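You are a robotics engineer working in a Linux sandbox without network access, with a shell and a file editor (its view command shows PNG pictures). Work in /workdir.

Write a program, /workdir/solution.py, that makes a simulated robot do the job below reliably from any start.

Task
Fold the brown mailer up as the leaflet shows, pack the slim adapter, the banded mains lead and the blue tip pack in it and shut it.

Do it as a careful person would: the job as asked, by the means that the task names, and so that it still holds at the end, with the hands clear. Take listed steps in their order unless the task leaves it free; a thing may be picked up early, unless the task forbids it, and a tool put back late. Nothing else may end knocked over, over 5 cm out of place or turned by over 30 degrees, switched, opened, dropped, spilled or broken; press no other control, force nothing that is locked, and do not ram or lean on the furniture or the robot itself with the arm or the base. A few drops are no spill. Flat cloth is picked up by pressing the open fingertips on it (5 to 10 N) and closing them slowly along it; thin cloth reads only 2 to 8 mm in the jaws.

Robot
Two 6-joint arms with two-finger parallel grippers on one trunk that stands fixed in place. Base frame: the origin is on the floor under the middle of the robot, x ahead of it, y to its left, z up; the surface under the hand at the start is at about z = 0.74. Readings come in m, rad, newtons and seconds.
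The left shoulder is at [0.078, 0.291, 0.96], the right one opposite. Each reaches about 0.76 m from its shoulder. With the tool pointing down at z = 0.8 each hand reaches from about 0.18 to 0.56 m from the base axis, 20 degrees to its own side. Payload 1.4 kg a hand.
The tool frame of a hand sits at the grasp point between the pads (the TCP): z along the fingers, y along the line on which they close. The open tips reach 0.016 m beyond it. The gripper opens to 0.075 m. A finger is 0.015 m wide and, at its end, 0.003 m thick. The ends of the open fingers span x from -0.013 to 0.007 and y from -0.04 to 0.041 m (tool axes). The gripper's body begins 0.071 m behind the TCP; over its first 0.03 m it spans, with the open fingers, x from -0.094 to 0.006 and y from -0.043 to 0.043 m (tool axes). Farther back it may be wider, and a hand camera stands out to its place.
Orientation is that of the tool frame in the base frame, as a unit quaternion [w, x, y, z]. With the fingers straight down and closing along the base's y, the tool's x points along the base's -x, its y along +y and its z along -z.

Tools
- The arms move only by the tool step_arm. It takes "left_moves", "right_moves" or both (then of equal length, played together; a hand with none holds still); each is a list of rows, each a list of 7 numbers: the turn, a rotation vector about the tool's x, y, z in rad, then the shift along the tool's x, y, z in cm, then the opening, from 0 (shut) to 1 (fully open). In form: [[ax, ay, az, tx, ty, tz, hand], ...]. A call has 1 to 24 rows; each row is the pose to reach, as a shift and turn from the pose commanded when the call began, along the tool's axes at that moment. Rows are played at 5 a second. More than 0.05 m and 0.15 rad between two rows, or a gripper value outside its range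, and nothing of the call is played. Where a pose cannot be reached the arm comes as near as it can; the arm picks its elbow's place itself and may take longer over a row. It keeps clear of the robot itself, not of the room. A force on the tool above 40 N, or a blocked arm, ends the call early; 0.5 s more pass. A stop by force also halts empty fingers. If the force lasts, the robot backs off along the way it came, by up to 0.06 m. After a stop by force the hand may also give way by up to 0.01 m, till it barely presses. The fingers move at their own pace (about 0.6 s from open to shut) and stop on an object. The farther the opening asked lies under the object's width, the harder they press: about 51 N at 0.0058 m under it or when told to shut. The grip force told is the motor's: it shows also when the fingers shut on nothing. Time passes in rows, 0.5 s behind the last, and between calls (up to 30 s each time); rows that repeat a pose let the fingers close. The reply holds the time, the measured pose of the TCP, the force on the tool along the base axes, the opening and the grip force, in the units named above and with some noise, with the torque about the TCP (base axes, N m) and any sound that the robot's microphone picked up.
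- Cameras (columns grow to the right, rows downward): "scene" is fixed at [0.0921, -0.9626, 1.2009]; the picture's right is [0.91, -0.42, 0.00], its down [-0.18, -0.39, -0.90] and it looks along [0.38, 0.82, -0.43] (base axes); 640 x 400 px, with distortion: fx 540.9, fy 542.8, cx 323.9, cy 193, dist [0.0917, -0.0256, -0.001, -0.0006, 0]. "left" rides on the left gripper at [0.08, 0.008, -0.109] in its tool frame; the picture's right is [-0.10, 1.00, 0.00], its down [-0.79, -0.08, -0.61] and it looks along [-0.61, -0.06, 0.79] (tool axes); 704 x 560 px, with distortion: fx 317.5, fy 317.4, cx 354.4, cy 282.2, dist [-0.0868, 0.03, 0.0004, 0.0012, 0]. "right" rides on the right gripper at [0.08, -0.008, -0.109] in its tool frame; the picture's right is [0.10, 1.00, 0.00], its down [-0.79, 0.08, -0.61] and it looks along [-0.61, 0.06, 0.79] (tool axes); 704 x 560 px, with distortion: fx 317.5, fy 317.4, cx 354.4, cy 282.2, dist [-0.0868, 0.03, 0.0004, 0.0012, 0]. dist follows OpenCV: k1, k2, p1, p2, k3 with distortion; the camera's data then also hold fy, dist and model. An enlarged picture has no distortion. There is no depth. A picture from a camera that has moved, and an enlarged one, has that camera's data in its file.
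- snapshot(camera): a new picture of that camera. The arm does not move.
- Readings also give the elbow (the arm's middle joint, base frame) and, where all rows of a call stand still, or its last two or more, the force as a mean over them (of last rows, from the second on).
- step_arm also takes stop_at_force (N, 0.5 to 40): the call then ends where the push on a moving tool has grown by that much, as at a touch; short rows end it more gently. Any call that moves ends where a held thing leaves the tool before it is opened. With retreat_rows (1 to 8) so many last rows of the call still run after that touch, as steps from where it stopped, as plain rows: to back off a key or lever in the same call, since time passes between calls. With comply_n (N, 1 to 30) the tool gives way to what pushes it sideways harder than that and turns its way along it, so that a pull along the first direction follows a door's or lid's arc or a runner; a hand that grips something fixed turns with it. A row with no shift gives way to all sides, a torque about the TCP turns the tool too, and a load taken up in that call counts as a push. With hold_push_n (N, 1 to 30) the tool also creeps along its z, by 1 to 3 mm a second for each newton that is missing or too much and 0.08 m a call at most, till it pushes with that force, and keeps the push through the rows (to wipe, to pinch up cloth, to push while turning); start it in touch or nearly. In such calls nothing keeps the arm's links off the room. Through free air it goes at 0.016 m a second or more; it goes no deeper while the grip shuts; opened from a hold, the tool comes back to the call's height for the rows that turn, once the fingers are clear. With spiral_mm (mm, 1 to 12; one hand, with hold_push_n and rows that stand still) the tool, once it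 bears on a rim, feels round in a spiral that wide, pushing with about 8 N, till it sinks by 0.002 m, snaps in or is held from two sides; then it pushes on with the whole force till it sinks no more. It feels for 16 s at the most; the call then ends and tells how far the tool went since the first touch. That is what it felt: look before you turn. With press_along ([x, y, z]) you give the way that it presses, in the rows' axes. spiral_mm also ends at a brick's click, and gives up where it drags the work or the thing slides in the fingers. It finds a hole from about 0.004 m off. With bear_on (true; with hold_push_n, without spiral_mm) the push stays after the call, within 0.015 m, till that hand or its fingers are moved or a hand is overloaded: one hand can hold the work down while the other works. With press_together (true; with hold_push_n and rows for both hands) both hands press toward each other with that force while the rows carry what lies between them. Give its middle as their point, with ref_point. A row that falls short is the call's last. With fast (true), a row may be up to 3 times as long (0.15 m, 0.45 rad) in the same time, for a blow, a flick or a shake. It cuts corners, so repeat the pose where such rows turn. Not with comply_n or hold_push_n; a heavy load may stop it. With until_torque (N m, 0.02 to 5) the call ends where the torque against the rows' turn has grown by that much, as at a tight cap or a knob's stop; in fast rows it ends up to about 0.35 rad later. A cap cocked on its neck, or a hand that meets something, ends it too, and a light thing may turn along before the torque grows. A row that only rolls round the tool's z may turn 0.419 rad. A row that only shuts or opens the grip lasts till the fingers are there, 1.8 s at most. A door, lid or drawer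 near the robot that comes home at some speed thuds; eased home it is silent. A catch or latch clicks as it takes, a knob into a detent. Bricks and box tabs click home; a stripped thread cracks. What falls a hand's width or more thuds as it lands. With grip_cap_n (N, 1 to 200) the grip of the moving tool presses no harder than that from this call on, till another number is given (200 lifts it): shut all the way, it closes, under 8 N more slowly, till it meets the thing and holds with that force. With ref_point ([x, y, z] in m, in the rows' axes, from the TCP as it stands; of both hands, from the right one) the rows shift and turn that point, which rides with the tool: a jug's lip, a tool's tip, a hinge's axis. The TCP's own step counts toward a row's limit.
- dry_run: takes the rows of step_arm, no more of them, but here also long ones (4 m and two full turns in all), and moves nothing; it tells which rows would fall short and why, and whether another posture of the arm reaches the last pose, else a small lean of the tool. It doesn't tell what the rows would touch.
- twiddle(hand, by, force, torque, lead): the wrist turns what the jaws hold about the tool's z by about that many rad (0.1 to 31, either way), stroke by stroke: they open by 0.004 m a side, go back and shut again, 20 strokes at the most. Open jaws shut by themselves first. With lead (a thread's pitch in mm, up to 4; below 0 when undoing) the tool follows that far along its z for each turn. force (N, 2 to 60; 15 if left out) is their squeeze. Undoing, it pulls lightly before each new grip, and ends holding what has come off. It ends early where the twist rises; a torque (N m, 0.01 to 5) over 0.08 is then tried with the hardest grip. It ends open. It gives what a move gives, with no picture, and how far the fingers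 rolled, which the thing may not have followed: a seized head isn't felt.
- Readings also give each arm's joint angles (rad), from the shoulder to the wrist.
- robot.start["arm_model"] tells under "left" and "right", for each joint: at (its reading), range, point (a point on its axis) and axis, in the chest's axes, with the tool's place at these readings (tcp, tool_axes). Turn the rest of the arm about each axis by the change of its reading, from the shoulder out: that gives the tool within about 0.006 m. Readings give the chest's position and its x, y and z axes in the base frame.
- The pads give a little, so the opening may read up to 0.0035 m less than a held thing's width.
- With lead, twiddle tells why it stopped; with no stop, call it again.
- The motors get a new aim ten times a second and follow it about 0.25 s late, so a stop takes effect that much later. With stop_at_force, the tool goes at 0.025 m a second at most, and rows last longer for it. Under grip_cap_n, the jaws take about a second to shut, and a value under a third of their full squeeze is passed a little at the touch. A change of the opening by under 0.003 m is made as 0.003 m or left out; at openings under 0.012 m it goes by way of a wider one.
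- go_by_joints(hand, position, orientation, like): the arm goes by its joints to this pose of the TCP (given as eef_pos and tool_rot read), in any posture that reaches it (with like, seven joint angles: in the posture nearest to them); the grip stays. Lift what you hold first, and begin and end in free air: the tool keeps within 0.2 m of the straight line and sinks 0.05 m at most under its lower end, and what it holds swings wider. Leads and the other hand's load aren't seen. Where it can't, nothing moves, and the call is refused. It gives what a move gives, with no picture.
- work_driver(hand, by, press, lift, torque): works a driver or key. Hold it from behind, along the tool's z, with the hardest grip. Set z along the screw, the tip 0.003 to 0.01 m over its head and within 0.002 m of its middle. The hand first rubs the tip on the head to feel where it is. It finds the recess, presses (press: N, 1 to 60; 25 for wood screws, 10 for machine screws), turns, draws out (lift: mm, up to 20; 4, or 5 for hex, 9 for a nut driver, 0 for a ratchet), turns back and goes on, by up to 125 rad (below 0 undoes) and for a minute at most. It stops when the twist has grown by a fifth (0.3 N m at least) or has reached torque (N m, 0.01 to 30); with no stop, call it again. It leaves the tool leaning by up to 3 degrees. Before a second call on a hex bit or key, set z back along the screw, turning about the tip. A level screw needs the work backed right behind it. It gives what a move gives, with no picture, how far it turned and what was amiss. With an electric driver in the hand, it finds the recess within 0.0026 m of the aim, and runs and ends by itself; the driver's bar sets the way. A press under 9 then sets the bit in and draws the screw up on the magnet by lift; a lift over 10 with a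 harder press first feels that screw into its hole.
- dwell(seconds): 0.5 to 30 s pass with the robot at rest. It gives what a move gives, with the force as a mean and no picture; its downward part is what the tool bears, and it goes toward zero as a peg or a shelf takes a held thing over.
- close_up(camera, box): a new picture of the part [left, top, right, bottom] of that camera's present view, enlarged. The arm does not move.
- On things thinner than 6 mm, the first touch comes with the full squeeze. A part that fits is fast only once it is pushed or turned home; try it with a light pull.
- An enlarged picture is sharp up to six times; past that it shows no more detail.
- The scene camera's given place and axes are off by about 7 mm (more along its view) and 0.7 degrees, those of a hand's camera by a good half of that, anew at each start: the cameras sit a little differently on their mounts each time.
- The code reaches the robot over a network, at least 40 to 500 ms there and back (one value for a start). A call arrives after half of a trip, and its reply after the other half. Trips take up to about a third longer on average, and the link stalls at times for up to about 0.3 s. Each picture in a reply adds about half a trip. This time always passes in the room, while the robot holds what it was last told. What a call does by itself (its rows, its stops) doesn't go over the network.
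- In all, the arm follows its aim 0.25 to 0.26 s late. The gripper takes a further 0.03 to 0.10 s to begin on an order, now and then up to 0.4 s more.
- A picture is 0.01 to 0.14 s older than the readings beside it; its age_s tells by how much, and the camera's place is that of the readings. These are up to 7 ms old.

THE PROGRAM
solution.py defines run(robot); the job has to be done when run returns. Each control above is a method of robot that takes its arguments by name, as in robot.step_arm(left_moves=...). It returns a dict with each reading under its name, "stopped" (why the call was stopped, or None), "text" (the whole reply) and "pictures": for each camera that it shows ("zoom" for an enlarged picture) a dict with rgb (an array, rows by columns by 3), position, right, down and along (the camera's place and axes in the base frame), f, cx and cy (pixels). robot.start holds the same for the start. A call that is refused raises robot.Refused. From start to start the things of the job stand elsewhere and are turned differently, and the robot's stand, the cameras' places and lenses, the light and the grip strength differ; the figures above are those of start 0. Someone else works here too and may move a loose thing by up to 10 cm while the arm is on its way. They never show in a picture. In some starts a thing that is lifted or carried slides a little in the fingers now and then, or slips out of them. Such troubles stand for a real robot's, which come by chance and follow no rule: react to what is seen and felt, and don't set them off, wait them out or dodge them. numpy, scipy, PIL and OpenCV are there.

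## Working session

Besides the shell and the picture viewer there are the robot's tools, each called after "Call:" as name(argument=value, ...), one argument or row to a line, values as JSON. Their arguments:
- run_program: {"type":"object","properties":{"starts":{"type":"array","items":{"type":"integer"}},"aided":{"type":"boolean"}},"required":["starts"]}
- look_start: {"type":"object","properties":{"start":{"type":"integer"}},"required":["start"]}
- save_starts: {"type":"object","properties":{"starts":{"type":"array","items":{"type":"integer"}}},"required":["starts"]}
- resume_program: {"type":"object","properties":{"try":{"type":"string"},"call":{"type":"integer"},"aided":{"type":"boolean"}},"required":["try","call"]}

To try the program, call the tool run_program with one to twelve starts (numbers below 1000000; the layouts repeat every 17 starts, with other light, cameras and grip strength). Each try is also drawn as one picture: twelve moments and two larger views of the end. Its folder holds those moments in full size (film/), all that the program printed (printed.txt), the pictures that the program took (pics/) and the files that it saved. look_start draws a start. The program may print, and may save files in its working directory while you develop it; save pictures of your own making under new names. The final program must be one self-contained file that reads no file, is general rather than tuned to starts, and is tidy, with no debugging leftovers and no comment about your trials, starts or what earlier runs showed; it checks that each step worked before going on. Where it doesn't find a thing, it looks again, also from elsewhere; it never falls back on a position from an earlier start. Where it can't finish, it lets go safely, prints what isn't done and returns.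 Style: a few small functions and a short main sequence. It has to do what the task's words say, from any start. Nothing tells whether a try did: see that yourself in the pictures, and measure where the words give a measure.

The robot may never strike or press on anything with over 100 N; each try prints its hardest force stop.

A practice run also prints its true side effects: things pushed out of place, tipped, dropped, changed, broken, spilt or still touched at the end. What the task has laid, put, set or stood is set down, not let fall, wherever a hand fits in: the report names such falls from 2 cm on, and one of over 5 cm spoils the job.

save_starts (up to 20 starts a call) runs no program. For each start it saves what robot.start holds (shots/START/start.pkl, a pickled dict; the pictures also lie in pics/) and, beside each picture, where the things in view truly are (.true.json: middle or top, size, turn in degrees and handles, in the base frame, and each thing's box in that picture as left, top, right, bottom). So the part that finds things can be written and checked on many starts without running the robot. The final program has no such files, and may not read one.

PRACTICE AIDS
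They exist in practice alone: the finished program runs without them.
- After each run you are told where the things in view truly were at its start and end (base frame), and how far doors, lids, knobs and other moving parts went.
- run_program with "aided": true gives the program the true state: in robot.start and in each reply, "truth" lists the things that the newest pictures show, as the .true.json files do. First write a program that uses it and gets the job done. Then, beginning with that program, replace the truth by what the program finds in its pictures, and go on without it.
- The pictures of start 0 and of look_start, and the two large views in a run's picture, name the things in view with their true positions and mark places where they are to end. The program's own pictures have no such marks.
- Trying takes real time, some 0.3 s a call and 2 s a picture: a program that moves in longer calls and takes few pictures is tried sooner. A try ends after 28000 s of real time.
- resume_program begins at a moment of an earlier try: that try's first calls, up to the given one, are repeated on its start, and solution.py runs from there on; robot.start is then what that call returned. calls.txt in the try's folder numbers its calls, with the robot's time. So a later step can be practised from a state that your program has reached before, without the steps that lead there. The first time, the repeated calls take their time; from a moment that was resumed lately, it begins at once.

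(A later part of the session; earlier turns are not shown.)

```bash
cd /workdir; cat src/a_base.py src/b_arm.py src/c_card.py
```

```text
"""Fold a roll-end mailer from its flat blank, pack three things in it and shut it.

Lengths are in mm and forces in N; angles are in degrees, but joint angles in rad.
The mailer's frame lies on the table under the middle of its floor: x to the right, y toward
the lid, z up. Every step is written for the right hand; the left one plays its mirror image.
"""
from collections import namedtuple
from contextlib import suppress
from itertools import product

import cv2
import numpy as np
from numpy.linalg import inv, norm
from scipy import ndimage
from scipy.optimize import least_squares
from scipy.spatial.transform import Rotation

TABLE = 740.
X, Y, Z = np.eye(3)


class Trouble(Exception):
    """A step did not work out."""


# ---------------------------------------------------------------- frames

def spin(vector):
    """The rotation matrix of a rotation vector in rad."""
    return cv2.Rodrigues(np.asarray(vector, float))[0]


def turn(axis, degrees):
    return spin(np.radians(degrees) * np.asarray(axis, float))


def unspin(rotation):
    return Rotation.from_matrix(rotation).as_rotvec()


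def frame(place=(0, 0, 0), rotation=np.eye(3)):
    pose = np.eye(4)
    pose[:3, :3], pose[:3, 3] = rotation, place
    return pose


def nudge(six):
    """The frame of a shift and a rotation vector."""
    return frame(six[:3], spin(six[3:6]))


def on_table(x, y, yaw):
    return frame((x, y, TABLE), turn(Z, yaw))


def heading(pose):
    return np.degrees(np.arctan2(pose[1, 0], pose[0, 0]))


def carry(pose, points):
    return np.asarray(points, float) @ pose[:3, :3].T + pose[:3, 3]


def between(a, b, share):
    rotation = a[:3, :3] @ spin(share * unspin(a[:3, :3].T @ b[:3, :3]))
    return frame(a[:3, 3] + share * (b[:3, 3] - a[:3, 3]), rotation)


def strides(a, b, shift, degrees):
    """How many steps of at most this size lead from one pose to the other."""
    step = inv(a) @ b
    return int(np.ceil(max(norm(step[:3, 3]) / shift, np.degrees(norm(unspin(step[:3, :3]))) / degrees)))


def polar(degrees, radius=1.):
    return radius * np.array([np.cos(np.radians(degrees)), np.sin(np.radians(degrees))])


def aim(camera, inward=0, back=0):
    """A tool that points down with its camera at this azimuth, then leans in and away from the robot."""
    return spin(np.radians([back, inward, 0])) @ turn(Z, camera) @ np.diag([1., -1, -1])


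# ---------------------------------------------------------------- arms

LOW = np.array([-2.58, -1.535, .035, -1.535, .035, -2.059])
HIGH = np.array([3.01, 2.059, 3.054, 1.535, 3.106, 2.059])
STIFFNESS = np.array([80, 80, 80, 10, 10, 10]) * 1000.       # N mm per rad
FRICTION = np.array([.0073, .0078, .008, .02, .02, .015])    # rad by which an unloaded joint trails
LOAD_FRICTION = np.array([0, 2.3, 2.3, 6, 0, 0]) * 1e-6      # rad more per N mm
SAG = np.array([0, -.0025, -.0045, 0, 0, 0])
BACKLASH = np.array([.0022, 0, 0, 0, .0023, 0])              # rad by which a link trails its motor
FLEX = .11 / STIFFNESS                                       # rad per N mm that the readings don't show
MASSES = ((1, (0, 0, 132), 1.2), (2, (130, 0, 60), 1.), (3, (40, 0, -50), .4), (6, (-30, 0, -124), .9))
TIP = frame((0, 0, 14))      # the fingertips, from the TCP; all poses below are theirs
WRIST = np.array([-44, 0, -180.3])
BULK = [(x, y * sign, z) for sign in (1, -1) for x, y, z in      # corners of the jaws and of the camera
        ((7, 68, -64), (7, 68, -100), (-94, 68, -64), (-94, 68, -100), (100, 14, -120), (100, 14, -148))]
PEDESTAL = np.array([166, 425, 862])     # its upper front corner
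DOWN = np.diag([-1., 1, -1])
OPEN = 75.
FINGER = OPEN / 2
BRISK, STEADY = (35, 8), (20, 5.7)   # mm and degrees a row


def links(side, q):
    """The frames of the six joints and of the fingertips."""
    square = np.pi / 2
    steps = [((60, 300 * side, 960), -side * q[0] * Z), ((20, 0, 0), q[1] * Y), ((0, 0, 264), (q[2] - square) * Y),
             ((245, 0, 60), (q[3] - square) * Y), ((0, 0, -74), side * (q[4] - square) * X),
             ((0, 0, 0), side * q[5] * Z), (WRIST, np.pi * Y)]
    chain = [np.eye(4)]
    for place, vector in steps:
        chain.append(chain[-1] @ frame(place, spin(vector)))
    return chain[1:]


def joints_for(side, pose):
    """The joint angles of a fingertip pose, or None if it is too far away."""
    wrist = carry(pose, WRIST) - (60, 300 * side, 960)
    swing = np.arctan2(wrist[1], wrist[0])
    wrist, tool = spin(-swing * Z) @ wrist, spin(-swing * Z) @ pose[:3, :3]
    roll, pitch = np.arcsin(np.clip(tool[1, 2], -1, 1)), np.arctan2(-tool[0, 2], -tool[2, 2])
    out, up = wrist[0] - 20 + 74 * np.sin(pitch), wrist[2] + 74 * np.cos(pitch)
    upper, fore = 264, np.hypot(245, 60)
    cosine = (out ** 2 + up ** 2 - upper ** 2 - fore ** 2) / (2 * upper * fore)
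    if abs(cosine) > 1:
        return None
    bend = np.arccos(cosine)
    shoulder = np.arctan2(out, up) - np.arctan2(fore * np.sin(bend), upper + fore * cosine)
    elbow = bend + np.arctan2(60, 245)
    rest = (spin(pitch * Y) @ spin(roll * X)).T @ tool @ DOWN
    return np.array([-side * swing, shoulder, elbow, pitch + np.pi - shoulder - elbow,
                     np.pi / 2 + side * roll, side * np.arctan2(rest[1, 0], rest[0, 0])])


def jacobian(side, q):
    chain = links(side, q)
    axes = (-side * Z, Y, Y, Y, side * X, side * Z)
    axes = [link[:3, :3] @ axis for link, axis in zip(chain, axes)]
    return np.array([[*np.cross(axis, chain[6][:3, 3] - link[:3, 3]), *axis] for axis, link in zip(axes, chain)]).T


def gravity_load(side, q):
    chain, load = links(side, q), np.zeros(6)
    for link, middle, mass in MASSES:
        for j in range(1, min(link, 3) + 1):
            load[j] += np.cross(carry(chain[link], middle) - chain[j][:3, 3], 9.81 * mass * Z) @ chain[j][:3, 1]
    return load


def pedestal_gap(pose):
    return (np.abs(carry(pose, BULK)) - PEDESTAL).max(1).min()


Leg = namedtuple('Leg', 'hand poses grip push relax')
Order = namedtuple('Order', 'told goal travel push')


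class Hand:
    """One arm: where it truly is, where it is meant to be, and what it is told so that it gets there."""

    def __init__(self, cell, name):
        self.cell, self.name = cell, name
        self.side = 1 if name == 'left' else -1
        self.errors = np.zeros(18)       # of the shoulder's place, the joints' zeros and the camera's mount
        shot = cell.reply['pictures'][name]
        axes = Rotation.from_matrix(np.array([shot['right'], shot['down'], shot['along']]).T).as_matrix()
        self.given_mount = inv(self.reading()) @ frame(1000 * np.array(shot['position']), axes)
        self.gains = white_balance(shot['rgb'])
        self.opening = OPEN
        self.order, self.adrift = None, True
        self.take_stock()

    @property
    def other(self):
        return self.cell.right if self is self.cell.left else self.cell.left

    @property
    def width(self):
        return 1000 * self.cell.reply[self.name + '_gripper_width']

    def reading(self):
        w, x, y, z = self.cell.reply[self.name + '_tool_rot']
        place = 1000 * np.array(self.cell.reply[self.name + '_eef_pos'])
        return frame(place, Rotation.from_quat([x, y, z, w]).as_matrix()) @ TIP

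    def joints(self):
        """The links' angles, but for the errors of their zeros."""
        q = joints_for(self.side, self.reading())
        return q - FLEX * gravity_load(self.side, q) - BACKLASH * self.order.travel

    def take_stock(self):
        """Go on from where the arm stands; what it was last told is then known only roughly."""
        self.order, self.adrift = Order(self.reading(), None, np.zeros(6), np.zeros(6)), True
        self.order = self.order._replace(goal=self.joints())

    def anchor(self):
        """In free air: give the present order as an absolute pose, so that relative rows start from a known one."""
        if self.adrift:
            tcp = self.order.told @ inv(TIP)
            self.cell.call('go_by_joints', hand=self.name, position=(tcp[:3, 3] / 1000).tolist(),
                           orientation=np.roll(Rotation.from_matrix(tcp[:3, :3]).as_quat(), 1).tolist(),
                           like=self.cell.reply[self.name + '_joint angles'])
            self.adrift = False

    def stand(self, errors):
        shoulder = frame((60, 300 * self.side, 960))
        return shoulder @ nudge(errors) @ inv(shoulder)

    def pose(self, q=None, errors=None):
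        """The true fingertip pose at these joint angles."""
        q, errors = self.joints() if q is None else q, self.errors if errors is None else errors
        return self.stand(errors) @ links(self.side, q + errors[6:12])[6]

    def mount(self, errors=None):
        """The camera's true pose in the fingertips' frame."""
        return self.given_mount @ nudge((self.errors if errors is None else errors)[12:])

    def goal(self):
        return self.pose(self.order.goal)

    def slack(self, pose):
        """How far the joints stay from their limits at this pose, and the hand from the robot's pedestal."""
        q = joints_for(self.side, inv(self.stand(self.errors)) @ pose)
        if q is None:
            return -np.inf
        q = q - self.errors[6:12]
        return min((q - LOW).min(), (HIGH - q).min(), q[2] - .3, pedestal_gap(links(self.side, q)[6]) / 150)

    def solve(self, pose):
        """The joint angles for a true pose; at a joint's limit the tool's lean gives way."""
        pose, zero = inv(self.stand(self.errors)) @ pose, self.errors[6:12]
        q = joints_for(self.side, pose)
        if q is None:
            raise Trouble(f'a place is out of the {self.name} hand\'s reach')
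        low, high, weight = LOW + zero + .06, HIGH + zero - .06, np.array([1, 1, 1, 30, 30, 30])
        for _ in range(6 if (q < low).any() or (q > high).any() else 0):
            q = np.clip(q, low, high)
            free, now = (q > low) & (q < high), links(self.side, q)[6]
            miss = np.r_[(pose - now)[:3, 3], unspin(pose[:3, :3] @ now[:3, :3].T)]
            rates = jacobian(self.side, q)[:, free]
            q[free] += np.linalg.lstsq(rates * weight[:, None], weight * miss, rcond=None)[0]
        return q - zero

    def lead(self, q, travel, push):
        """The order that makes the soft joints come to rest at q, pushing with this force and torque.

        Where that order would lie in the pedestal, the hand pushes less and leans away from it.
        """
        flip, axes = np.array([-self.side, 1, 1]), self.cell.mailer.pose[:3, :3]
        full = jacobian(self.side, q).T @ np.r_[axes @ (flip * push[:3]), axes @ (-self.side * flip * push[3:])]
        weight = gravity_load(self.side, q)
        for give in np.linspace(0, 1, 41):
            torque = (1 - give) * full
            trail = FRICTION + BACKLASH + LOAD_FRICTION * np.abs(weight + torque)
            told = q + SAG + FLEX * weight + trail * travel + torque / STIFFNESS
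            told = links(self.side, np.clip(told, LOW, HIGH))[6]
            told[:3, :3] = turn(Y, 12 * give) @ told[:3, :3]
            if pedestal_gap(told) > 1 + 3 * self.cell.attempt:
                break
        return Order(told, q, travel, push)

    def at(self, x, y, z, tool, finger=0, within=None):
        """The pose that puts the point `finger` along the jaws at this place of the mailer's (mirrored) frame."""
        flip, swap = np.diag([-self.side, 1, 1]), np.diag([1, -self.side, 1])
        local = frame(flip @ (np.array([x, y, z]) - finger * tool[:, 1]), flip @ tool @ swap)
        return (self.cell.mailer.pose if within is None else within) @ local

    def where(self, finger=0):
        return carry(inv(self.cell.mailer.pose) @ self.pose(), (0, -self.side * finger, 0)) * (-self.side, 1, 1)

    def to(self, *poses, grip=None, push=None, relax=False):
        """This hand's part in a move: poses to pass, the jaws' opening, and the force (and torque) to end with."""
        push = self.order.push if push is None else np.r_[push, np.zeros(5)][:6]
        return Leg(self, poses or (self.goal(),), self.opening if grip is None else grip, push, relax)

    def go(self, *poses, grip=None, push=None, relax=False, **how):
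        move(self.to(*poses, grip=grip, push=push, relax=relax), **how)


def stations(legs, pace, least):
    """The hands' poses row by row, in step with each other."""
    rows, last = [], [leg.hand.goal() for leg in legs]
    for i in range(max(len(leg.poses) for leg in legs)):
        ahead = [leg.poses[min(i, len(leg.poses) - 1)] for leg in legs]
        count = max(least, *(strides(a, b, *pace) for a, b in zip(last, ahead)))
        rows += [[between(a, b, (k + 1) / count) for a, b in zip(last, ahead)] for k in range(count)]
        last = ahead
    return rows


def orders(legs, rows):
    """What the hands are told row by row, with more rows where an order would jump."""
    told, last = [], [leg.hand.order for leg in legs]
    for i, poses in enumerate(rows):
        share, ahead = (i + 1) / len(rows), []
        for leg, pose, before in zip(legs, poses, last):
            hand, q = leg.hand, leg.hand.solve(pose)
            travel = np.clip(before.travel + (q - before.goal) / .003, -1, 1)
            ahead.append(hand.lead(q, hand.order.travel * (1 - share) if leg.relax else travel,
                                   hand.order.push + share * (leg.push - hand.order.push)))
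        count = max(1, *(strides(a.told, b.told, 46, 8.3) for a, b in zip(last, ahead)))
        told += [[b._replace(told=between(a.told, b.told, (k + 1) / count)) for a, b in zip(last, ahead)]
                 for k in range(count)]
        last = ahead
    return told


def row_of(hand, told, opening):
    step = TIP @ inv(hand.order.told) @ told @ inv(TIP)
    return [*unspin(step[:3, :3]).tolist(), *(step[:3, 3] / 10).tolist(), float(opening / OPEN)]


def move(*legs, pace=STEADY, hold=1, least=1, ramp=False, squeeze=None):
    """Play the legs together. `hold` rows wait at the end; with `ramp` the jaws move in step with the way."""
    cell = legs[0].hand.cell
    pace = (pace, STEADY[1]) if np.isscalar(pace) else pace
    told = orders(legs, stations(legs, pace, least))
    shares = [(i + 1) / len(told) if ramp else 1 for i in range(len(told))] + [1] * hold
    openings = [[leg.hand.opening + share * (leg.grip - leg.hand.opening) for leg in legs] for share in shares]
    told += told[-1:] * hold
    for first in range(0, len(told), 24):
        part = list(zip(told, openings))[first:first + 24]
        rows = {leg.hand.name + '_moves': [row_of(leg.hand, row[i].told, jaws[i]) for row, jaws in part]
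                for i, leg in enumerate(legs)}
        reply = cell.call('step_arm', **rows, **({'grip_cap_n': squeeze} if squeeze else {}))
        for leg, order, opening in zip(legs, *part[-1]):
            leg.hand.order, leg.hand.opening = order, opening
        if reply['stopped']:
            idle = [hand.to() for hand in cell.hands if hand.order.push.any() and hand.name + '_moves' not in rows]
            for hand in cell.hands:
                hand.take_stock()
            if cell.load or 'held thing' not in reply['stopped']:
                raise Trouble(reply['stopped'])
            return move(*(leg._replace(poses=leg.poses[-1:]) for leg in legs), *idle, pace=pace, hold=hold)
        for line in reply['text'].splitlines():
            if 'hand out of reach' in line:
                for leg in legs:
                    leg.hand.take_stock()
                raise Trouble(line)

# ---------------------------------------------------------------- the mailer

CARD, WALL = 3., 69.      # the card's thickness and the folded mailer's height
Panel = namedtuple('Panel', 'parent hinge axis corners')
EAR = [(100, 67.5), (156, 67.5), (160, 71), (160, 114), (135, 127.5), (100, 130)]
HALF_TUCK = [(88, 256), (88, 297), (85, 309), (78, 316), (67, 318.5)]


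def mirrored(corners):
    return [(-x, y) for x, y in corners[::-1]]


def blank_panels():
    """The blank's panels: each with its parent, its crease and its corners as it lies flat.

    Floor and back wall both hinge on the table, since a half-folded mailer can rock back onto its lid.
    """
    panels = {'floor': Panel(None, (0, 64), (-1, 0), [(-103.2, -64), (103.2, -64), (103.2, 64), (-103.2, 64)]),
              'front': Panel('floor', (0, -64), (-1, 0), [(-100, -132), (100, -132), (100, -64), (-100, -64)]),
              'back': Panel(None, (0, 64), (1, 0), [(-100, 64), (100, 64), (100, 132), (-100, 132)]),
              'lid': Panel('back', (0, 132), (1, 0), [(-92, 132), (92, 132), (92, 256), (-92, 256)]),
              'tuck': Panel('lid', (0, 256), (1, 0), HALF_TUCK + mirrored(HALF_TUCK))}
    sides = {'front ear': ('front', 100, [(x, -y) for x, y in EAR[::-1]]),
             'back ear': ('back', 100, EAR),
             'outer wall': ('floor', 103.2, [(103.2, -65.5), (171.3, -65.5), (171.3, 65.5), (103.2, 65.5)]),
             'wall top': ('outer wall', 171.3, [(171.3, -61.5), (178.2, -61.3), (178.2, 61.3), (171.3, 61.5)]),
             'inner wall': ('wall top', 178.2, [(178.2, -61.3), (244.3, -58.5), (244.3, 58.5), (178.2, 61.3)]),
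             'wing': ('lid', 92, [(92, 136), (105, 138), (117, 145), (130, 157), (142, 173), (151.5, 188),
                                  (151.5, 229), (92, 250)])}
    for side, sign in ('right', 1), ('left', -1):
        for name, (parent, x, corners) in sides.items():
            panels[f'{side} {name}'] = Panel(parent if parent in panels else f'{side} {parent}', (sign * x, 0),
                                             (0, -sign), corners if sign > 0 else mirrored(corners))
    return panels


PANELS = blank_panels()


def panel_poses(angles):
    """Each panel's pose in the mailer's frame, with the creases at these angles."""
    poses = {None: np.eye(4)}
    for name, panel in PANELS.items():
        hinge = frame((*panel.hinge, CARD / 2))
        fold = frame(rotation=turn((*panel.axis, 0), angles.get(name, 0)))
        poses[name] = poses[panel.parent] @ hinge @ fold @ inv(hinge)
    return poses


class Mailer:
    """Where the mailer stands and how far each crease is folded."""

    def __init__(self):
        self.pose = on_table(385, 0, -90)
        self.angles = dict.fromkeys(PANELS, 0.)

    def stands(self):
        return self.angles['back'] > 45

    def holds(self, place):
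        x, y, _ = carry(inv(self.pose), place[:3, 3])
        return self.stands() and abs(x) < 95 and abs(y) < 64
```

```bash
cd /workdir; cat src/h_fold.py src/z_cell.py
```

```text
# ---------------------------------------------------------------- folding

def rest(*hands, shift=(0, 0, 0)):
    """Lift the open hands clear of the mailer, to where their cameras see all of it."""
    poses = [hand.at(180, -45, 200, aim(-85, 8, 6), within=frame(shift) @ hand.cell.station) for hand in hands]
    move(*(hand.to(pose, grip=OPEN, push=0) for hand, pose in zip(hands, poses)), pace=BRISK, squeeze=200)


def press(hand, x, y, tool, force, z=0):
    """Hold the card down with shut fingers."""
    hand.go(hand.at(x, y, z + 22, tool), pace=BRISK, hold=0)
    hand.go(hand.at(x, y, z + 1, tool), pace=6, hold=0)
    hand.go(push=-force * Z, least=3, hold=0)


def lift(hand, height):
    hand.go(push=0, relax=True, least=2, hold=0)
    hand.go(frame(height * Z) @ hand.goal(), hold=0)


def feel_card(hands, layers=1):
    if not all(CARD * layers - 2 < hand.width < CARD * layers + 4 for hand in hands):
        raise Trouble('the jaws do not hold the card')


def brace(helper, hold, push, share=.7):
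    """The holding hand's leg: it takes up what the other hand pushes sideways."""
    return helper.to(push=hold + share * np.array([push[0], -push[1], 0, 0, 0, 0]))


def feel_table(hand, pose):
    """Touch the table under this pose; gives the shift that lets the fingertip skim over it."""
    hand.go(frame(15 * Z) @ pose, hold=0)
    hand.go(frame(-6 * Z) @ pose, pace=7)
    return frame(((hand.pose() - pose)[2, 3] + 4) * Z)


def prise(hand, edge, inward, tool, rise, weight=16, squeeze=5.5, ahead=0):
    """Give a flat panel its first bend: pinch its edge off the table and roll over the fingertip that stands on it."""
    inward = np.array([*inward, 0.])
    finger = FINGER * np.sign(tool[:, 1] @ inward)
    x, y = edge + (OPEN - 6 - 3 * hand.cell.attempt) * inward[:2]

    def stand(z, tilt):
        return hand.at(x, y, z, turn(np.cross(Z, inward), tilt) @ tool, finger)

    force = ahead * inward - weight * Z
    hand.go(stand(50, -3), stand(22, -3), grip=OPEN, pace=BRISK, hold=0)
    hand.go(stand(0, -3), pace=6)
    hand.go(push=np.r_[force, np.cross(finger * tool[:, 1], force)], least=3, hold=0)
    finger *= .85
    hand.go(stand(0, 3), grip=0, squeeze=squeeze, least=12, hold=0)
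    hand.go(stand(0, rise), pace=(20, 3.4))
    hand.go(grip=OPEN, push=0, least=2, hold=0)
    hand.go(stand(25, rise), stand(70, 0), pace=BRISK, hold=0)


def prise_flap(hand):
    prise(hand, (244.3, 0), (-1, 0), aim(-90, 0, 10), 40)


def prise_back_ear(hand):
    prise(hand, (162, 90), (-1, 0), aim(-90, 0, 26), 34)


def prise_front(hand):
    prise(hand, (60, -132), (0, 1), aim(0, 8, 0), 33, weight=20, squeeze=8.5, ahead=3)


def sweep(hand, hinge, outward, tool, finger, upto, force, hold, radius=50, stride=15, wedge=0):
    """Swing a panel up round its hinge with a fingertip under it, pushing harder wherever it stalls.

    Below the angle `wedge` the fingertip has no room to slide toward the hinge and only presses that way.
    """
    outward, angle = np.array(outward, float), None
    for _ in range(20):
        tip, before = hand.where(finger), angle
        out, up = (tip[:2] - hinge) @ outward, tip[2] - 1.5
        angle, reach = np.degrees(np.arctan2(up, out)), np.hypot(out, up)
        if angle > upto - 4:
            return
        if before is not None and angle < before + .6 * stride:
            force += 1
        pull, reach = (3.5, reach) if angle < wedge else (0, max(radius, reach - stride / 3))
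        cos, sin = polar(min(angle + stride, upto))
        push = np.r_[-outward * (force * sin + pull * cos), force * cos - pull * sin]
        move(hand.to(hand.at(*(hinge + outward * reach * cos), 1.5 + reach * sin, tool, finger), push=push),
             brace(hand.other, hold, push), pace=12)
    raise Trouble('a panel would not swing up')


def raise_front(hand):
    """Swing the front wall up by its edge or, if a finger fits under it, right over; it springs back part way."""
    helper, holder = hand.other, aim(-90, 25, 0)
    out, up = polar(hand.cell.mailer.angles['front'], 68)
    low = up < 28
    tool = aim(0, 22, 8 if low else 15)

    def under(out, z):
        return hand.at(42, -64 - out, z, tool, FINGER)

    move(hand.to(under(out + 8, up + 50), grip=OPEN), helper.to(helper.at(45, 20, 80, holder), grip=0),
         pace=BRISK, hold=0)
    press(helper, 35, 17, holder, 20)
    hold = helper.order.push
    skim = feel_table(hand, under(out + 8, 0)) if low else frame((up - 22) * Z)
    hand.go(skim @ under(out + 8, 0), pace=12, hold=0)
    hand.go(skim @ under(out - 6, 0), push=3 * Y, pace=8)
    if low:
        sweep(hand, (42, -64), (0, -1), tool, FINGER, 85, 4, hold, wedge=60)
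    else:
        sweep(hand, (42, -64), (0, -1), tool, FINGER, 125, 4, hold)
        for angle, push in (148, (0, 3, -8)), (160, (0, 1, -14)), (170, (0, 0, -17)):
            move(hand.to(under(*polar(angle, 54)), push=push), helper.to(push=hold), pace=8, hold=2)
        hand.go(under(*polar(150, 52)), under(*polar(120, 52)), push=0, hold=0)
    move(hand.to(under(2, 55), under(25, 60), under(45, 62), under(50, 110), push=0), helper.to(push=hold), hold=0)
    lift(helper, 100)


def fold_front_ear(hand):
    """Sweep a front ear round until it lies against the front wall and pinch it there; it springs back square."""
    helper, holder = hand.other, aim(-90, 12, 3)

    def behind(x, y, z, grip):
        return hand.at(x, y, z, aim(0, 28, np.interp(y, (-112, -85), (1, 10))), -grip / 2)

    move(hand.to(behind(140, -112, 95, 0), behind(140, -112, 24, 0), grip=0),
         helper.to(helper.at(40, -45, 100, holder), helper.at(40, -50, 20, holder), grip=0), pace=BRISK, hold=0)
    press(helper, 40, -55.5, holder, 18)
    for x, y, grip in (140, -85, 0), (142, -62, 30), (132, -38, 60), (106, -24, 75), (85, -26, 75), (68, -36, 75):
        hand.go(behind(x, y, 24, grip), grip=grip, pace=12)
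        if hand.where(-grip / 2)[0] > x + 25:
            raise Trouble('a front ear jammed')
    hand.go(hand.at(62, -48, 26, aim(0, 28, 0), -FINGER / 2), grip=FINGER, hold=2)
    hand.go(hand.at(62, -63, 26, aim(0, 28, 0)), grip=0, squeeze=15, hold=3)
    hand.go(grip=45, hold=2)
    hand.go(behind(72, -34, 24, OPEN), behind(88, -26, 24, OPEN), behind(118, -26, 24, OPEN), grip=OPEN, hold=0)
    hand.go(behind(135, -26, 100, OPEN), pace=BRISK, hold=0)
    lift(helper, 100)


def right_front(hand):
    """Push the front wall upright, so that its ears lie flat on the floor."""
    helper, tool, holder = hand.other, aim(0, 25, 12), aim(-90, 25, 0)
    move(hand.to(hand.at(70, -100, 110, tool), hand.at(60, -97, 50, tool), grip=0),
         helper.to(helper.at(45, 0, 100, holder), grip=0), pace=BRISK, hold=0)
    press(helper, 35, -10, holder, 20)
    hand.go(hand.at(60, -66, 50, tool), push=2.5 * Y, pace=8, hold=2)
    hand.go(hand.at(60, -90, 50, tool), hand.at(80, -90, 120, tool), push=0, pace=12, hold=0)
    lift(helper, 100)


def fold_back_ear(hand):
    """Fold a back ear over while the back wall still lies flat; it springs back to upright."""
    helper, tool, holder = hand.other, aim(-80, 35, 33), aim(-90, 20, 10)

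    def beside(x, z):
        return hand.at(x, 88, z, tool)

    move(hand.to(beside(168, 100), beside(168, 60), grip=0),
         helper.to(helper.at(60, 40, 120, holder), helper.at(30, 98, 60, holder), grip=0),
         pace=BRISK, hold=0)
    press(helper, 30, 98, holder, 16)
    hold = helper.order.push
    skim = feel_table(hand, beside(171, 0))
    hand.go(*(skim @ beside(x, 0) for x in (170, 165, 152)), push=-X, pace=8)
    sweep(hand, (100, 88), (1, 0), tool, 0, 150, 2, hold, radius=42, stride=22)
    move(hand.to(beside(58, 13), push=-3 * Z), helper.to(push=hold), pace=10)
    hand.go(beside(70, 35), beside(100, 45), beside(115, 45), beside(125, 100), push=0)
    lift(helper, 100)


def raise_back(hand):
    """Lift the back wall by one ear and then the other; this hand stays on, holding the wall up and the floor down."""
    helper, start = hand.other, hand.cell.mailer.angles['back']
    midway = 45 if start < 35 else start

    def ear(who, wall, lean, y=102, z=38, inward=0):
        along, up = polar(wall)
        return who.at(99, 64 + (y - 64) * along - z * up, 1.5 + (y - 64) * up + z * along, aim(-90, inward, lean))

    if start < midway:
        move(helper.to(ear(helper, start, start + 14, z=85), grip=41),
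             hand.to(hand.at(120, 10, 110, aim(-90, 10, 5)), grip=41), pace=BRISK, hold=0)
        helper.go(ear(helper, start, start + 8), pace=12)
        helper.go(grip=0, squeeze=200, hold=4)
        helper.go(push=-5 * Z, least=2, hold=0)
        helper.go(*(ear(helper, wall, wall + 8) for wall in np.linspace(start, midway, 4)[1:]),
                  push=(0, 0, -6, 280), pace=(20, 4))
    hand.go(ear(hand, midway, midway - 45, 110 + (midway - 45) / 2, 78), grip=41, pace=BRISK, hold=0)
    hand.go(ear(hand, midway, midway - 46), pace=12)
    hand.go(grip=0, squeeze=200, hold=4)
    move(helper.to(push=0), hand.to(push=(0, 0, -6, 280)), least=2, hold=0)
    if start < midway:
        helper.go(grip=FINGER, hold=2)
        helper.go(ear(helper, 45, 50, z=80), helper.at(150, -10, 120, aim(-90, 20, 25)), pace=BRISK, hold=0)
    hand.go(*(ear(hand, wall, wall - 46) for wall in np.linspace(midway, 90, 4)[1:]),
            push=(0, 0, -8, 280), pace=(20, 4))
    hand.go(ear(hand, 90, 44, inward=-2), push=(0, 0, -20, 100), least=3)


def hold_wall(hand):
    """Hold the mailer down by a side wall that is already locked."""
    hand.go(hand.at(102, -10, 95, aim(-90, 0, 40)), grip=FINGER, pace=BRISK)
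    hand.go(hand.at(100, 20, 36, aim(-90, 0, 44)), pace=12)
    hand.go(grip=0, squeeze=200, hold=3)
    hand.go(push=(0, 0, -18, 100), least=3)


def astride(hand, panel, x, y, slant, angles):
    """The pose that holds a panel at this point of the flat blank, the fingers lying along it at a slant."""
    along = np.array([*-polar(slant)[::-1], 0])
    pose = panel_poses(angles)[panel]
    return hand.at(*carry(pose, (x, y, CARD / 2)), pose[:3, :3] @ np.stack([np.cross(Z, along), Z, along], 1))


def crease_flap(hand):
    """Take a side flap right up to its middle creases, swing it up and fold the nearer of them well over."""
    def under(x, z):
        return hand.at(x, -25, z, aim(-90, 55, 10), -12)

    def flap(wall, top, x=171):
        return astride(hand, 'right wall top', x, -25, 106, {'right outer wall': wall, 'right wall top': top})

    hand.go(under(200, 110), under(262, 50), grip=24, pace=BRISK, hold=0)
    hand.go(under(258, 15), under(252, 9.5), pace=12)
    hand.go(under(230, 10.5), pace=8)
    hand.go(under(218, 46), push=(-.5, 0, 1.5), pace=12)
    hand.go(flap(24, 12), push=(-2, 0, 0), pace=12)
    hand.go(grip=0, squeeze=25, hold=4)
    feel_card([hand])
    for wall, top in (50, 5), (80, 5):
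        hand.go(flap(wall, top), push=(0, 0, -2, 0, -200))
    for wall, top in (60, 40), (45, 67), (28, 92):
        hand.go(flap(wall, top), push=(2, 0, -4, 0, -200))
    hand.go(flap(42, 58), push=0, hold=0)
    hand.go(grip=24, hold=2)
    hand.go(flap(42, 58, 262), pace=BRISK, hold=0)


def roll_wall(hand):
    """Fork a creased side flap over the ears and down, and squeeze its two walls together."""
    helper, hold = hand.other, hand.other.order.push

    def fork(x, z, lean, grip):
        return hand.at(x, -12, z, turn(Y, lean) @ aim(-90, 0, 22), -grip / 2)

    hand.go(fork(225, 110, 40, 60), fork(215, 45, 55, 60), grip=60, pace=BRISK, hold=0)
    for x, z, lean, grip, inward, down in ((175, 45, 55, 60, 0, 0), (140, 48, 55, 60, 1.5, 0), (120, 50, 55, 60, 2, 0),
                                           (106, 50, 55, 60, 3, 0), (105, 50, 40, 58, 2, 2), (105, 48, 25, 54, 2, 3),
                                           (105, 42, 10, 48, 1, 4), (105, 32, 2, 36, 1, 3), (105, 24, 0, 24, 0, 2)):
        push = np.array([-inward, 0, -down])
        move(hand.to(fork(x, z, lean, grip), grip=grip, push=push), brace(helper, hold, push, 1),
             ramp=True, squeeze=200, pace=(12, 5))
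    hand.go(fork(100, 20, 0, 0), grip=0, ramp=True, least=5, hold=2)


def click_wall(hand):
    """Tip the rolled wall inward, so that its tabs drop into their slots, and let go of it."""
    hand.go(push=-8 * Z, grip=0, squeeze=20, least=2, hold=0)
    for lean in 8, 15:
        hand.go(hand.at(100 + polar(lean, 25)[1], -12, 19, aim(-90, -lean, 24)), hold=2)
    hand.go(hand.at(100, -12, 22, aim(-90, 0, 24)), push=0, least=2, hold=0)
    hand.go(grip=FINGER, hold=2)
    hand.go(hand.at(100, -12, 100, aim(-90, 0, 24)), pace=BRISK, hold=0)


def fold_side(hand):
    """Roll a side flap into a wall and lock it, while the other hand holds the mailer."""
    helper, cell = hand.other, hand.cell
    if cell.mailer.angles[f'{helper.name} outer wall'] > 80:
        hold_wall(helper)
    else:
        if cell.mailer.angles['front'] < 80:
            right_front(hand)
            look(cell, {'back': 0, 'floor': 0})
        raise_back(helper)
    look(cell, {'back': 90, 'floor': 0}, [hand])
    if cell.mailer.angles['back'] < 82:
        raise Trouble('the back wall is not upright')
    if cell.mailer.angles[f'{hand.name} wall top'] < 20:
        crease_flap(hand)
    roll_wall(hand)
    click_wall(hand)
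    helper.go(push=0, least=2, hold=0)
    helper.go(grip=FINGER, hold=2)
    helper.go(helper.at(105, 0, 95, aim(-90, 5, 40)), pace=BRISK, hold=0)


def seat_walls(*hands):
    """Press both locked side walls right down, so that their tops lie level."""
    for hand in hands:
        hand.go(hand.at(110, -30, 125, aim(-90, 0, 20)), grip=0, pace=BRISK, hold=0)
        press(hand, 98, -15, aim(-90, 0, 20), 12, WALL)
    for hand in hands:
        lift(hand, 50)

# ---------------------------------------------------------------- the job

class Cell:
    """The robot with its two hands, and what is known of the mailer."""

    def __init__(self, robot):
        self.robot, self.reply, self.mailer = robot, robot.start, Mailer()
        self.left, self.right = Hand(self, 'left'), Hand(self, 'right')
        self.hands = self.left, self.right
        self.rounds = []          # sightings of the flat blank
        self.places = {}          # where each thing was last seen
        self.taken = None         # the map's cells that are not free table
        self.station = STATIONS[0]    # the pose at which the mailer is folded
        self.load = None          # the grasp of the thing that is being carried, and where it came from
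        self.attempt = 0          # how often the present step has been tried before
        self.clicks = 0           # how many have been heard

    def call(self, control, **arguments):
        try:
            reply = getattr(self.robot, control)(**arguments)
        except self.robot.Refused as refusal:
            raise Trouble(str(refusal))
        if 'left_eef_pos' in reply:
            self.reply = reply
            self.clicks += reply['text'].count('click')
        return reply


def let_go(cell):
    """Put back what is being carried; then ease off, loosen both grips and draw the hands away."""
    load, cell.load = cell.load, None
    if load:
        put_back(*load)
    move(*(h.to(push=0, relax=True) for h in cell.hands), least=2, hold=0)
    move(*(h.to(grip=min(OPEN, h.width + 20)) for h in cell.hands), hold=2)
    for hand in cell.hands:
        x, _, z = hand.where()
        if z < 170 or x < 130:
            backed = hand.goal() @ frame(-50 * Z)
            hand.go(backed, frame(max(25, 90 - z) * Z) @ backed, hold=0)
    rest(*cell.hands)


def attempt(cell, action, *arguments):
    """Do one action; if it runs into trouble, let go. Whether it ran through."""
    try:
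        action(*arguments)
    except Trouble as trouble:
        print(f'{action.__name__}: {trouble}')
        let_go(cell)
        return False
    return True


def ensure(action, hands, creases, clicks=0):
    """Repeat a folding action until it is seen and heard to be done.

    `creases` gives their least and usual angles; an action without any goes by what it feels.
    """
    cell = hands[0].cell
    clicks += cell.clicks
    creases = {name if name in PANELS else f'{hand.name} {name}': pair
               for hand in hands for name, pair in creases.items()}
    for cell.attempt in range(5):
        felt = attempt(cell, action, *hands)
        look(cell, {name: usual for name, (_, usual) in creases.items()})
        seen = all(cell.mailer.angles[name] >= least for name, (least, _) in creases.items())
        if (seen if creases else felt) and (cell.clicks >= clicks or cell.attempt > 1):
            return
    raise Trouble(f'the step "{action.__name__.replace("_", " ")}" would not work')


def see_to(cell, thing, action, done):
    """Repeat an action on a thing until it is seen to be done."""
    for cell.attempt in range(8):
        if done(cell, thing):
            return
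        attempt(cell, action, cell, thing)
    raise Trouble(f'could not {action.__name__} the {thing.name}')


def fold_mailer(cell):
    left, right = [cell.left], [cell.right]
    survey(cell)
    square_blank(cell)
    rest(*cell.hands)
    for hand in right, left:
        ensure(prise_flap, hand, {'inner wall': (11, 15)})
        ensure(prise_back_ear, hand, {'back ear': (12, 15)})
    ensure(prise_front, right, {'front': (7, 11)})
    ensure(raise_front, right, {'front': (77, 86), 'left front ear': (-90, -36), 'right front ear': (-90, -36)})
    for hand in right, left:
        ensure(fold_front_ear, hand, {'front ear': (78, 87)})
    ensure(right_front, right, {'front': (81, 87)})
    for hand in right, left:
        ensure(fold_back_ear, hand, {'back ear': (82, 90)})
    for hand in right, left:
        ensure(fold_side, hand, {'outer wall': (83, 90), 'wall top': (0, 81), 'inner wall': (0, 98), 'back': (75, 90),
                                 'floor': (-90, 0)}, clicks=2)
    ensure(seat_walls, cell.hands, {})


def pack_things(cell):
    for thing in THINGS:
        see_to(cell, thing, pack, packed)


def shut_mailer(cell):
    ensure(bend_wings, cell.hands, {'wing': (40, 57)})
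    ensure(crease_wings, cell.hands, {})
    ensure(bend_tuck, [cell.right], {'tuck': (48, 59), 'lid': (-20, 2)})
    ensure(lower_lid, [cell.right], {'lid': (60, 88), 'tuck': (80, 98)})
    ensure(press_lid, [cell.right], {'lid': (86, 91), 'tuck': (80, 98)})


def run(robot):
    cell = Cell(robot)
    to_do = {'folded': fold_mailer, 'packed': pack_things, 'shut': shut_mailer}
    try:
        for done, stage in list(to_do.items()):
            stage(cell)
            del to_do[done]
        print('The mailer is folded, packed and shut.')
    except Trouble as trouble:
        with suppress(Trouble):
            let_go(cell)
        print(f'Stopped because {trouble}. The mailer is not {", not ".join(to_do)}.')
```

View /workdir/runs/139_start51/film.png

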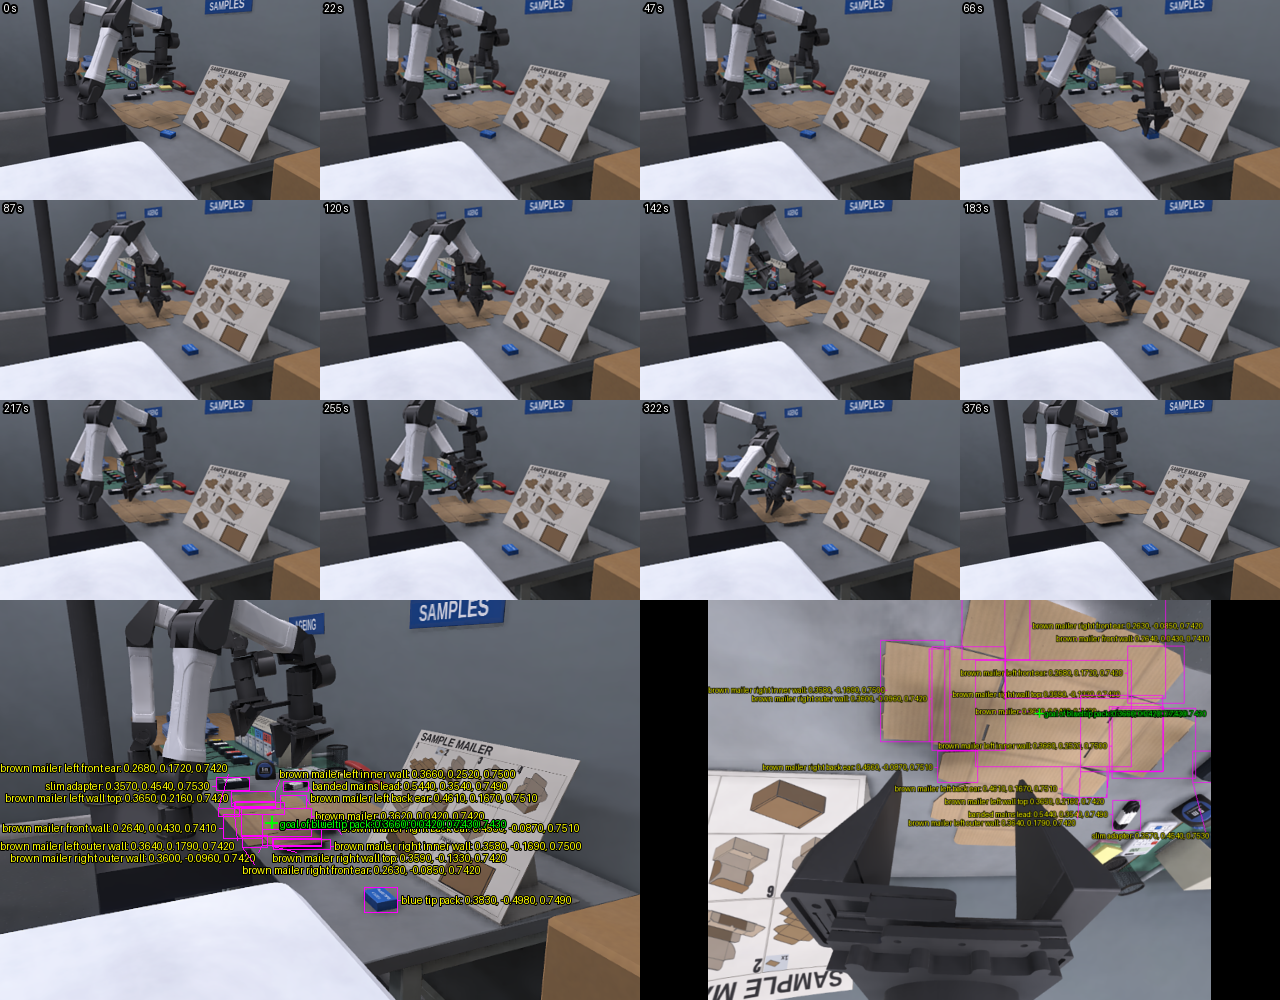

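```bash
cd /workdir; cp solution.py dev/final_v139.py; cp -r src dev/src_v139; cat dev/mk.py; cat dev/mv.py; ls dev; cat src/f_setup.py
```

```text
"""usage: mk.py HARNESS [first last [run ...]]  -> solution.py ; 'final' for the plain program"""
import sys,glob,pickle
src='\n\n\n'.join(open(f).read().strip('\n') for f in sorted(glob.glob('/workdir/src/[a-z]_*.py')))+'\n'; a=sys.argv[1:]
if a[0]!='final':
    first,last=(int(a[1]),int(a[2])) if len(a)>1 else (0,99); sts={}
    for r in a[3:]:
        st=pickle.load(open(f'/workdir/runs/{r}/states.pkl','rb'))[first]; print(r,'resume at call',st['call'])
        sts[next(float(l.split()[1]) for l in open(f'/workdir/runs/{r}/calls.txt') if l.split()[:1]==[str(st['call'])])]=st
    src+=open('/workdir/dev/harness.py').read()+f'FIRST,LAST={first},{last}\nSTATES=pickle.loads({pickle.dumps(sts)!r})\n'+open('/workdir/dev/h_truth.py').read()+('' if a[0]=='truth' else open(f'/workdir/dev/h_{a[0]}.py').read())
compile(src,'s','exec'); open('/workdir/solution.py','w').write(src)
import sys,pickle,glob,numpy as np
I=lambda a:','.join(str(int(round(v))) for v in np.atleast_1d(a))
short=lambda n:''.join(w[0] for w in n.split())+('g' if 'wing' in n else '')
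ref={}; box=None; only=sys.argv[-1][1] if sys.argv[-1] in('-l','-r') else None; a=sys.argv[:-1] if only else sys.argv
for m in pickle.load(open(glob.glob(f'/workdir/runs/{a[1]}/moves.pkl')[0],'rb')):
    ch={n:v for n,v in (m[4] if len(m)>4 else {}).items() if abs(v-ref.get(n,0))>2.5}; ref.update(ch)
    if (int(a[2])<=m[1]<=int(a[3]) if len(a)>3 else m[0].startswith(tuple(a[2].split(',')))):
        b=I(m[5]) if len(m)>5 else ''
        print(m[1],*[f"{h[0]}({I(v['where'])}) e({I(v.get('miss',[]))}) {'r('+I(v['rot'])+') ' if 'rot' in v else ''}w{v['width']:.1f} F({I(v['force'])})" for h,v in m[3].items() if not only or h[0]==only],'' if b==box else f'[{b}]',*[f'{short(n)}{v:.0f}' for n,v in ch.items()]); box=b
a.txt
arm1.py
arm2.py
b.txt
base0.py
base1.py
cal0.pkl
cal0.py
cal1.py
cal2.py
cal_0.py
cam.py
e_track_v117.py
ed.py
exp.py
fake.py
final_v136.py
final_v139.py
fit0.py
fr.py
geo.py
h_lidfail.py
h_ped.py
h_slip.py
h_stop.py
h_truth.py
harness.py
i_lid_v102.py
i_lid_v110.py
i_lid_v111.py
i_lid_v127.py
kfit.py
kin0.py
lay.py
mean.npy
mk.py
mk.sh
mont.py
mv.py
off.py
pnp.py
show.py
showmean.py
src_v135
src_v139
sw2.py
sweep.py
t1.py
t10.py
t11.py
t12.py
t13.py
t14.py
t15.py
t16.py
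t17.py
t18.py
t19.py
t2.py
t20.py
t21.py
t22.py
t23.py
t24.py
t25.py
t26.py
t27.py
t28.py
t3.py
t30.py
t31.py
t32.py
t33.py
t34.py
t35.py
t36.py
t37.py
t38.py
t39.py
t4.py
t40.py
t41.py
t42.py
t43.py
t44.py
t45.py
t46.py
t47.py
t48.py
t49.py
t5.py
t50.py
t51.py
t52.py
t6.py
t60.py
t61.py
t7.py
t8.py
t9.py
tops.py


# ---------------------------------------------------------------- getting ready

STATIONS = [on_table(x, y, -90) for x, y in ((385, 0), (380, 20), (372, 40), (368, 60), (365, 80))]
HALF_ROOM = [(200, -150), (285, -90), (285, -50), (385, -50), (385, 90), (280, 120), (185, 150), (172, 250), (110, 335)]
ROOM = HALF_ROOM + mirrored(HALF_ROOM)       # what the blank and the hands need of the table
DRAG_SPOTS = (195, -35), (195, 35), (140, -40), (140, 40), (130, -95), (130, 95)
WIDE_VIEWS = ((150, -50, 220, aim(-90, 5, 0)), (380, -85, 220, aim(-90, 0, 0)), (340, 20, 220, aim(-90, 5, 20)),
              (240, 0, 200, aim(-20, 20, 5)))
CLOSE_VIEWS = ((150, 0, 160, aim(0, 50, 0)), (130, -60, 110, aim(0, 25, 15)), (200, -10, 100, aim(-90, 45, 20)),
               (160, 40, 120, aim(-90, -5, 30)), (150, 20, 110, aim(-90, 0, 10)))


def tour(cell, views, within):
    """Both hands' pictures from each of these views."""
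    pictures = []
    for view in views:
        move(*(hand.to(hand.at(*view, within=within), grip=OPEN, push=0) for hand in cell.hands), pace=BRISK, hold=2)
        pictures += [snapshot(hand) for hand in cell.hands]
        for hand in cell.hands:
            hand.anchor()
    return pictures


def study_blank(cell, views, within):
    """Find the flat blank and use it as a gauge for the arms and cameras; gives the pictures."""
    for shift in (0, 0, 0), (30, 0, 30), (-30, 20, 30):
        pictures = tour(cell, views, within @ frame(shift))
        sightings = sight_all(pictures, find_blank(pictures))
        if all(sum(s.picture.hand is hand for s in sightings) > 1 for hand in cell.hands):
            if calibrate(cell, cell.rounds + [sightings]) < 2:
                cell.rounds.append(sightings)
                return pictures
    raise Trouble('the flat blank was not found')


def find_things(cell, pictures, things):
    """Note where the things lie, looking again from elsewhere for any that the pictures don't show."""
    for thing in things:
        for shift in (0, 0, 0), (0, -30, 40), (0, 60, 20), None:
            place = find_thing(cell, pictures, thing)
            if place is not None:
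                break
            if shift is None:
                raise Trouble(f'the {thing.name} was not found')
            pictures = tour(cell, WIDE_VIEWS[1:3], STATIONS[0] @ frame(shift))
        cell.places[thing] = place


def under_blank(*poses):
    return np.any([cover(pose, panel.corners) for pose in poses for panel in PANELS.values()], 0)


def distance_to(cells):
    return ndimage.distance_transform_edt(~cells) * CELL


def survey(cell):
    """Find everything, map the free table and choose the place at which to work."""
    pictures = study_blank(cell, WIDE_VIEWS, STATIONS[0])
    find_things(cell, pictures, (LEAD, ADAPTER, PACK))
    loose = [cover(place, footprint(thing, 22)) for thing, place in cell.places.items()]
    free = bare_table(pictures) | (distance_to(under_blank(cell.mailer.pose)) <= 12) | np.any(loose, 0)
    cell.taken = ndimage.binary_opening(~free, iterations=1)
    behind = cell.taken & (MAP_X[:, None] > 380)
    cell.station = min(STATIONS, key=lambda station: (behind & cover(station, ROOM)).sum() + station[1, 3] / 20)


def way_of_blank(cell):
    return [between(cell.mailer.pose, cell.station, share) for share in np.linspace(0, 1, 7)]


def on_blank(hand, spot, blank, z=1):
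    """The pose of a finger on a spot of the blank; the tool stays square to the robot."""
    return frame(hand.at(*spot, z, np.eye(3), within=blank)[:3, 3],
                 hand.at(0, 0, 0, aim(0, 10, 0), within=hand.cell.station)[:3, :3])


def drag_spot(hand, way):
    """The spot of the blank that the hand reaches best all along the way."""
    return max(DRAG_SPOTS, key=lambda spot: min(hand.slack(on_blank(hand, spot, blank)) for blank in way))


def drag_blank(cell):
    """Slide the flat blank to the working place with a fingertip of each hand."""
    way, hands = way_of_blank(cell), cell.hands
    paths = {h: [on_blank(h, drag_spot(h, way), blank) for blank in way] for h in hands}

    def left_to_go(hand):
        return (paths[hand][-1] - hand.pose())[:3, 3] * (1, 1, 0)

    def pull(hand):
        ahead = (-hand.side, 1, 1) * (left_to_go(hand) @ way[0][:3, :3])
        return 5 * ahead / max(norm(ahead), 10) - 8 * Z

    move(*(h.to(*(frame(z * Z) @ paths[h][0] for z in (110, 16)), grip=0) for h in hands), pace=BRISK, hold=0)
    move(*(h.to(paths[h][0]) for h in hands), pace=6, hold=0)
    move(*(h.to(push=-8 * Z) for h in hands), least=3, hold=0)
    move(*(h.to(push=pull(h)) for h in hands), least=2, hold=0)
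    move(*(h.to(*paths[h][1:]) for h in hands), pace=10)
    for _ in range(3):
        if max(norm(left_to_go(h)) for h in hands) > 3:
            move(*(h.to(frame(np.clip(left_to_go(h), -15, 15)) @ h.goal()) for h in hands), pace=6)
    move(*(h.to(paths[h][-1], push=0, relax=True) for h in hands), least=3, hold=0)
    move(*(h.to(frame(120 * Z) @ h.goal()) for h in hands), hold=0)


def square_blank(cell):
    """Bring the blank to the working place, with the loose things out of the way."""
    for _ in range(4):
        for thing in THINGS:
            see_to(cell, thing, park, well_placed)
        if not agree(cell.mailer.pose, cell.station, 10, 2.5):
            drag_blank(cell)
        study_blank(cell, CLOSE_VIEWS, cell.station)
        if agree(cell.mailer.pose, cell.station, 12, 3):
            return
    raise Trouble('the blank would not slide into place')
```

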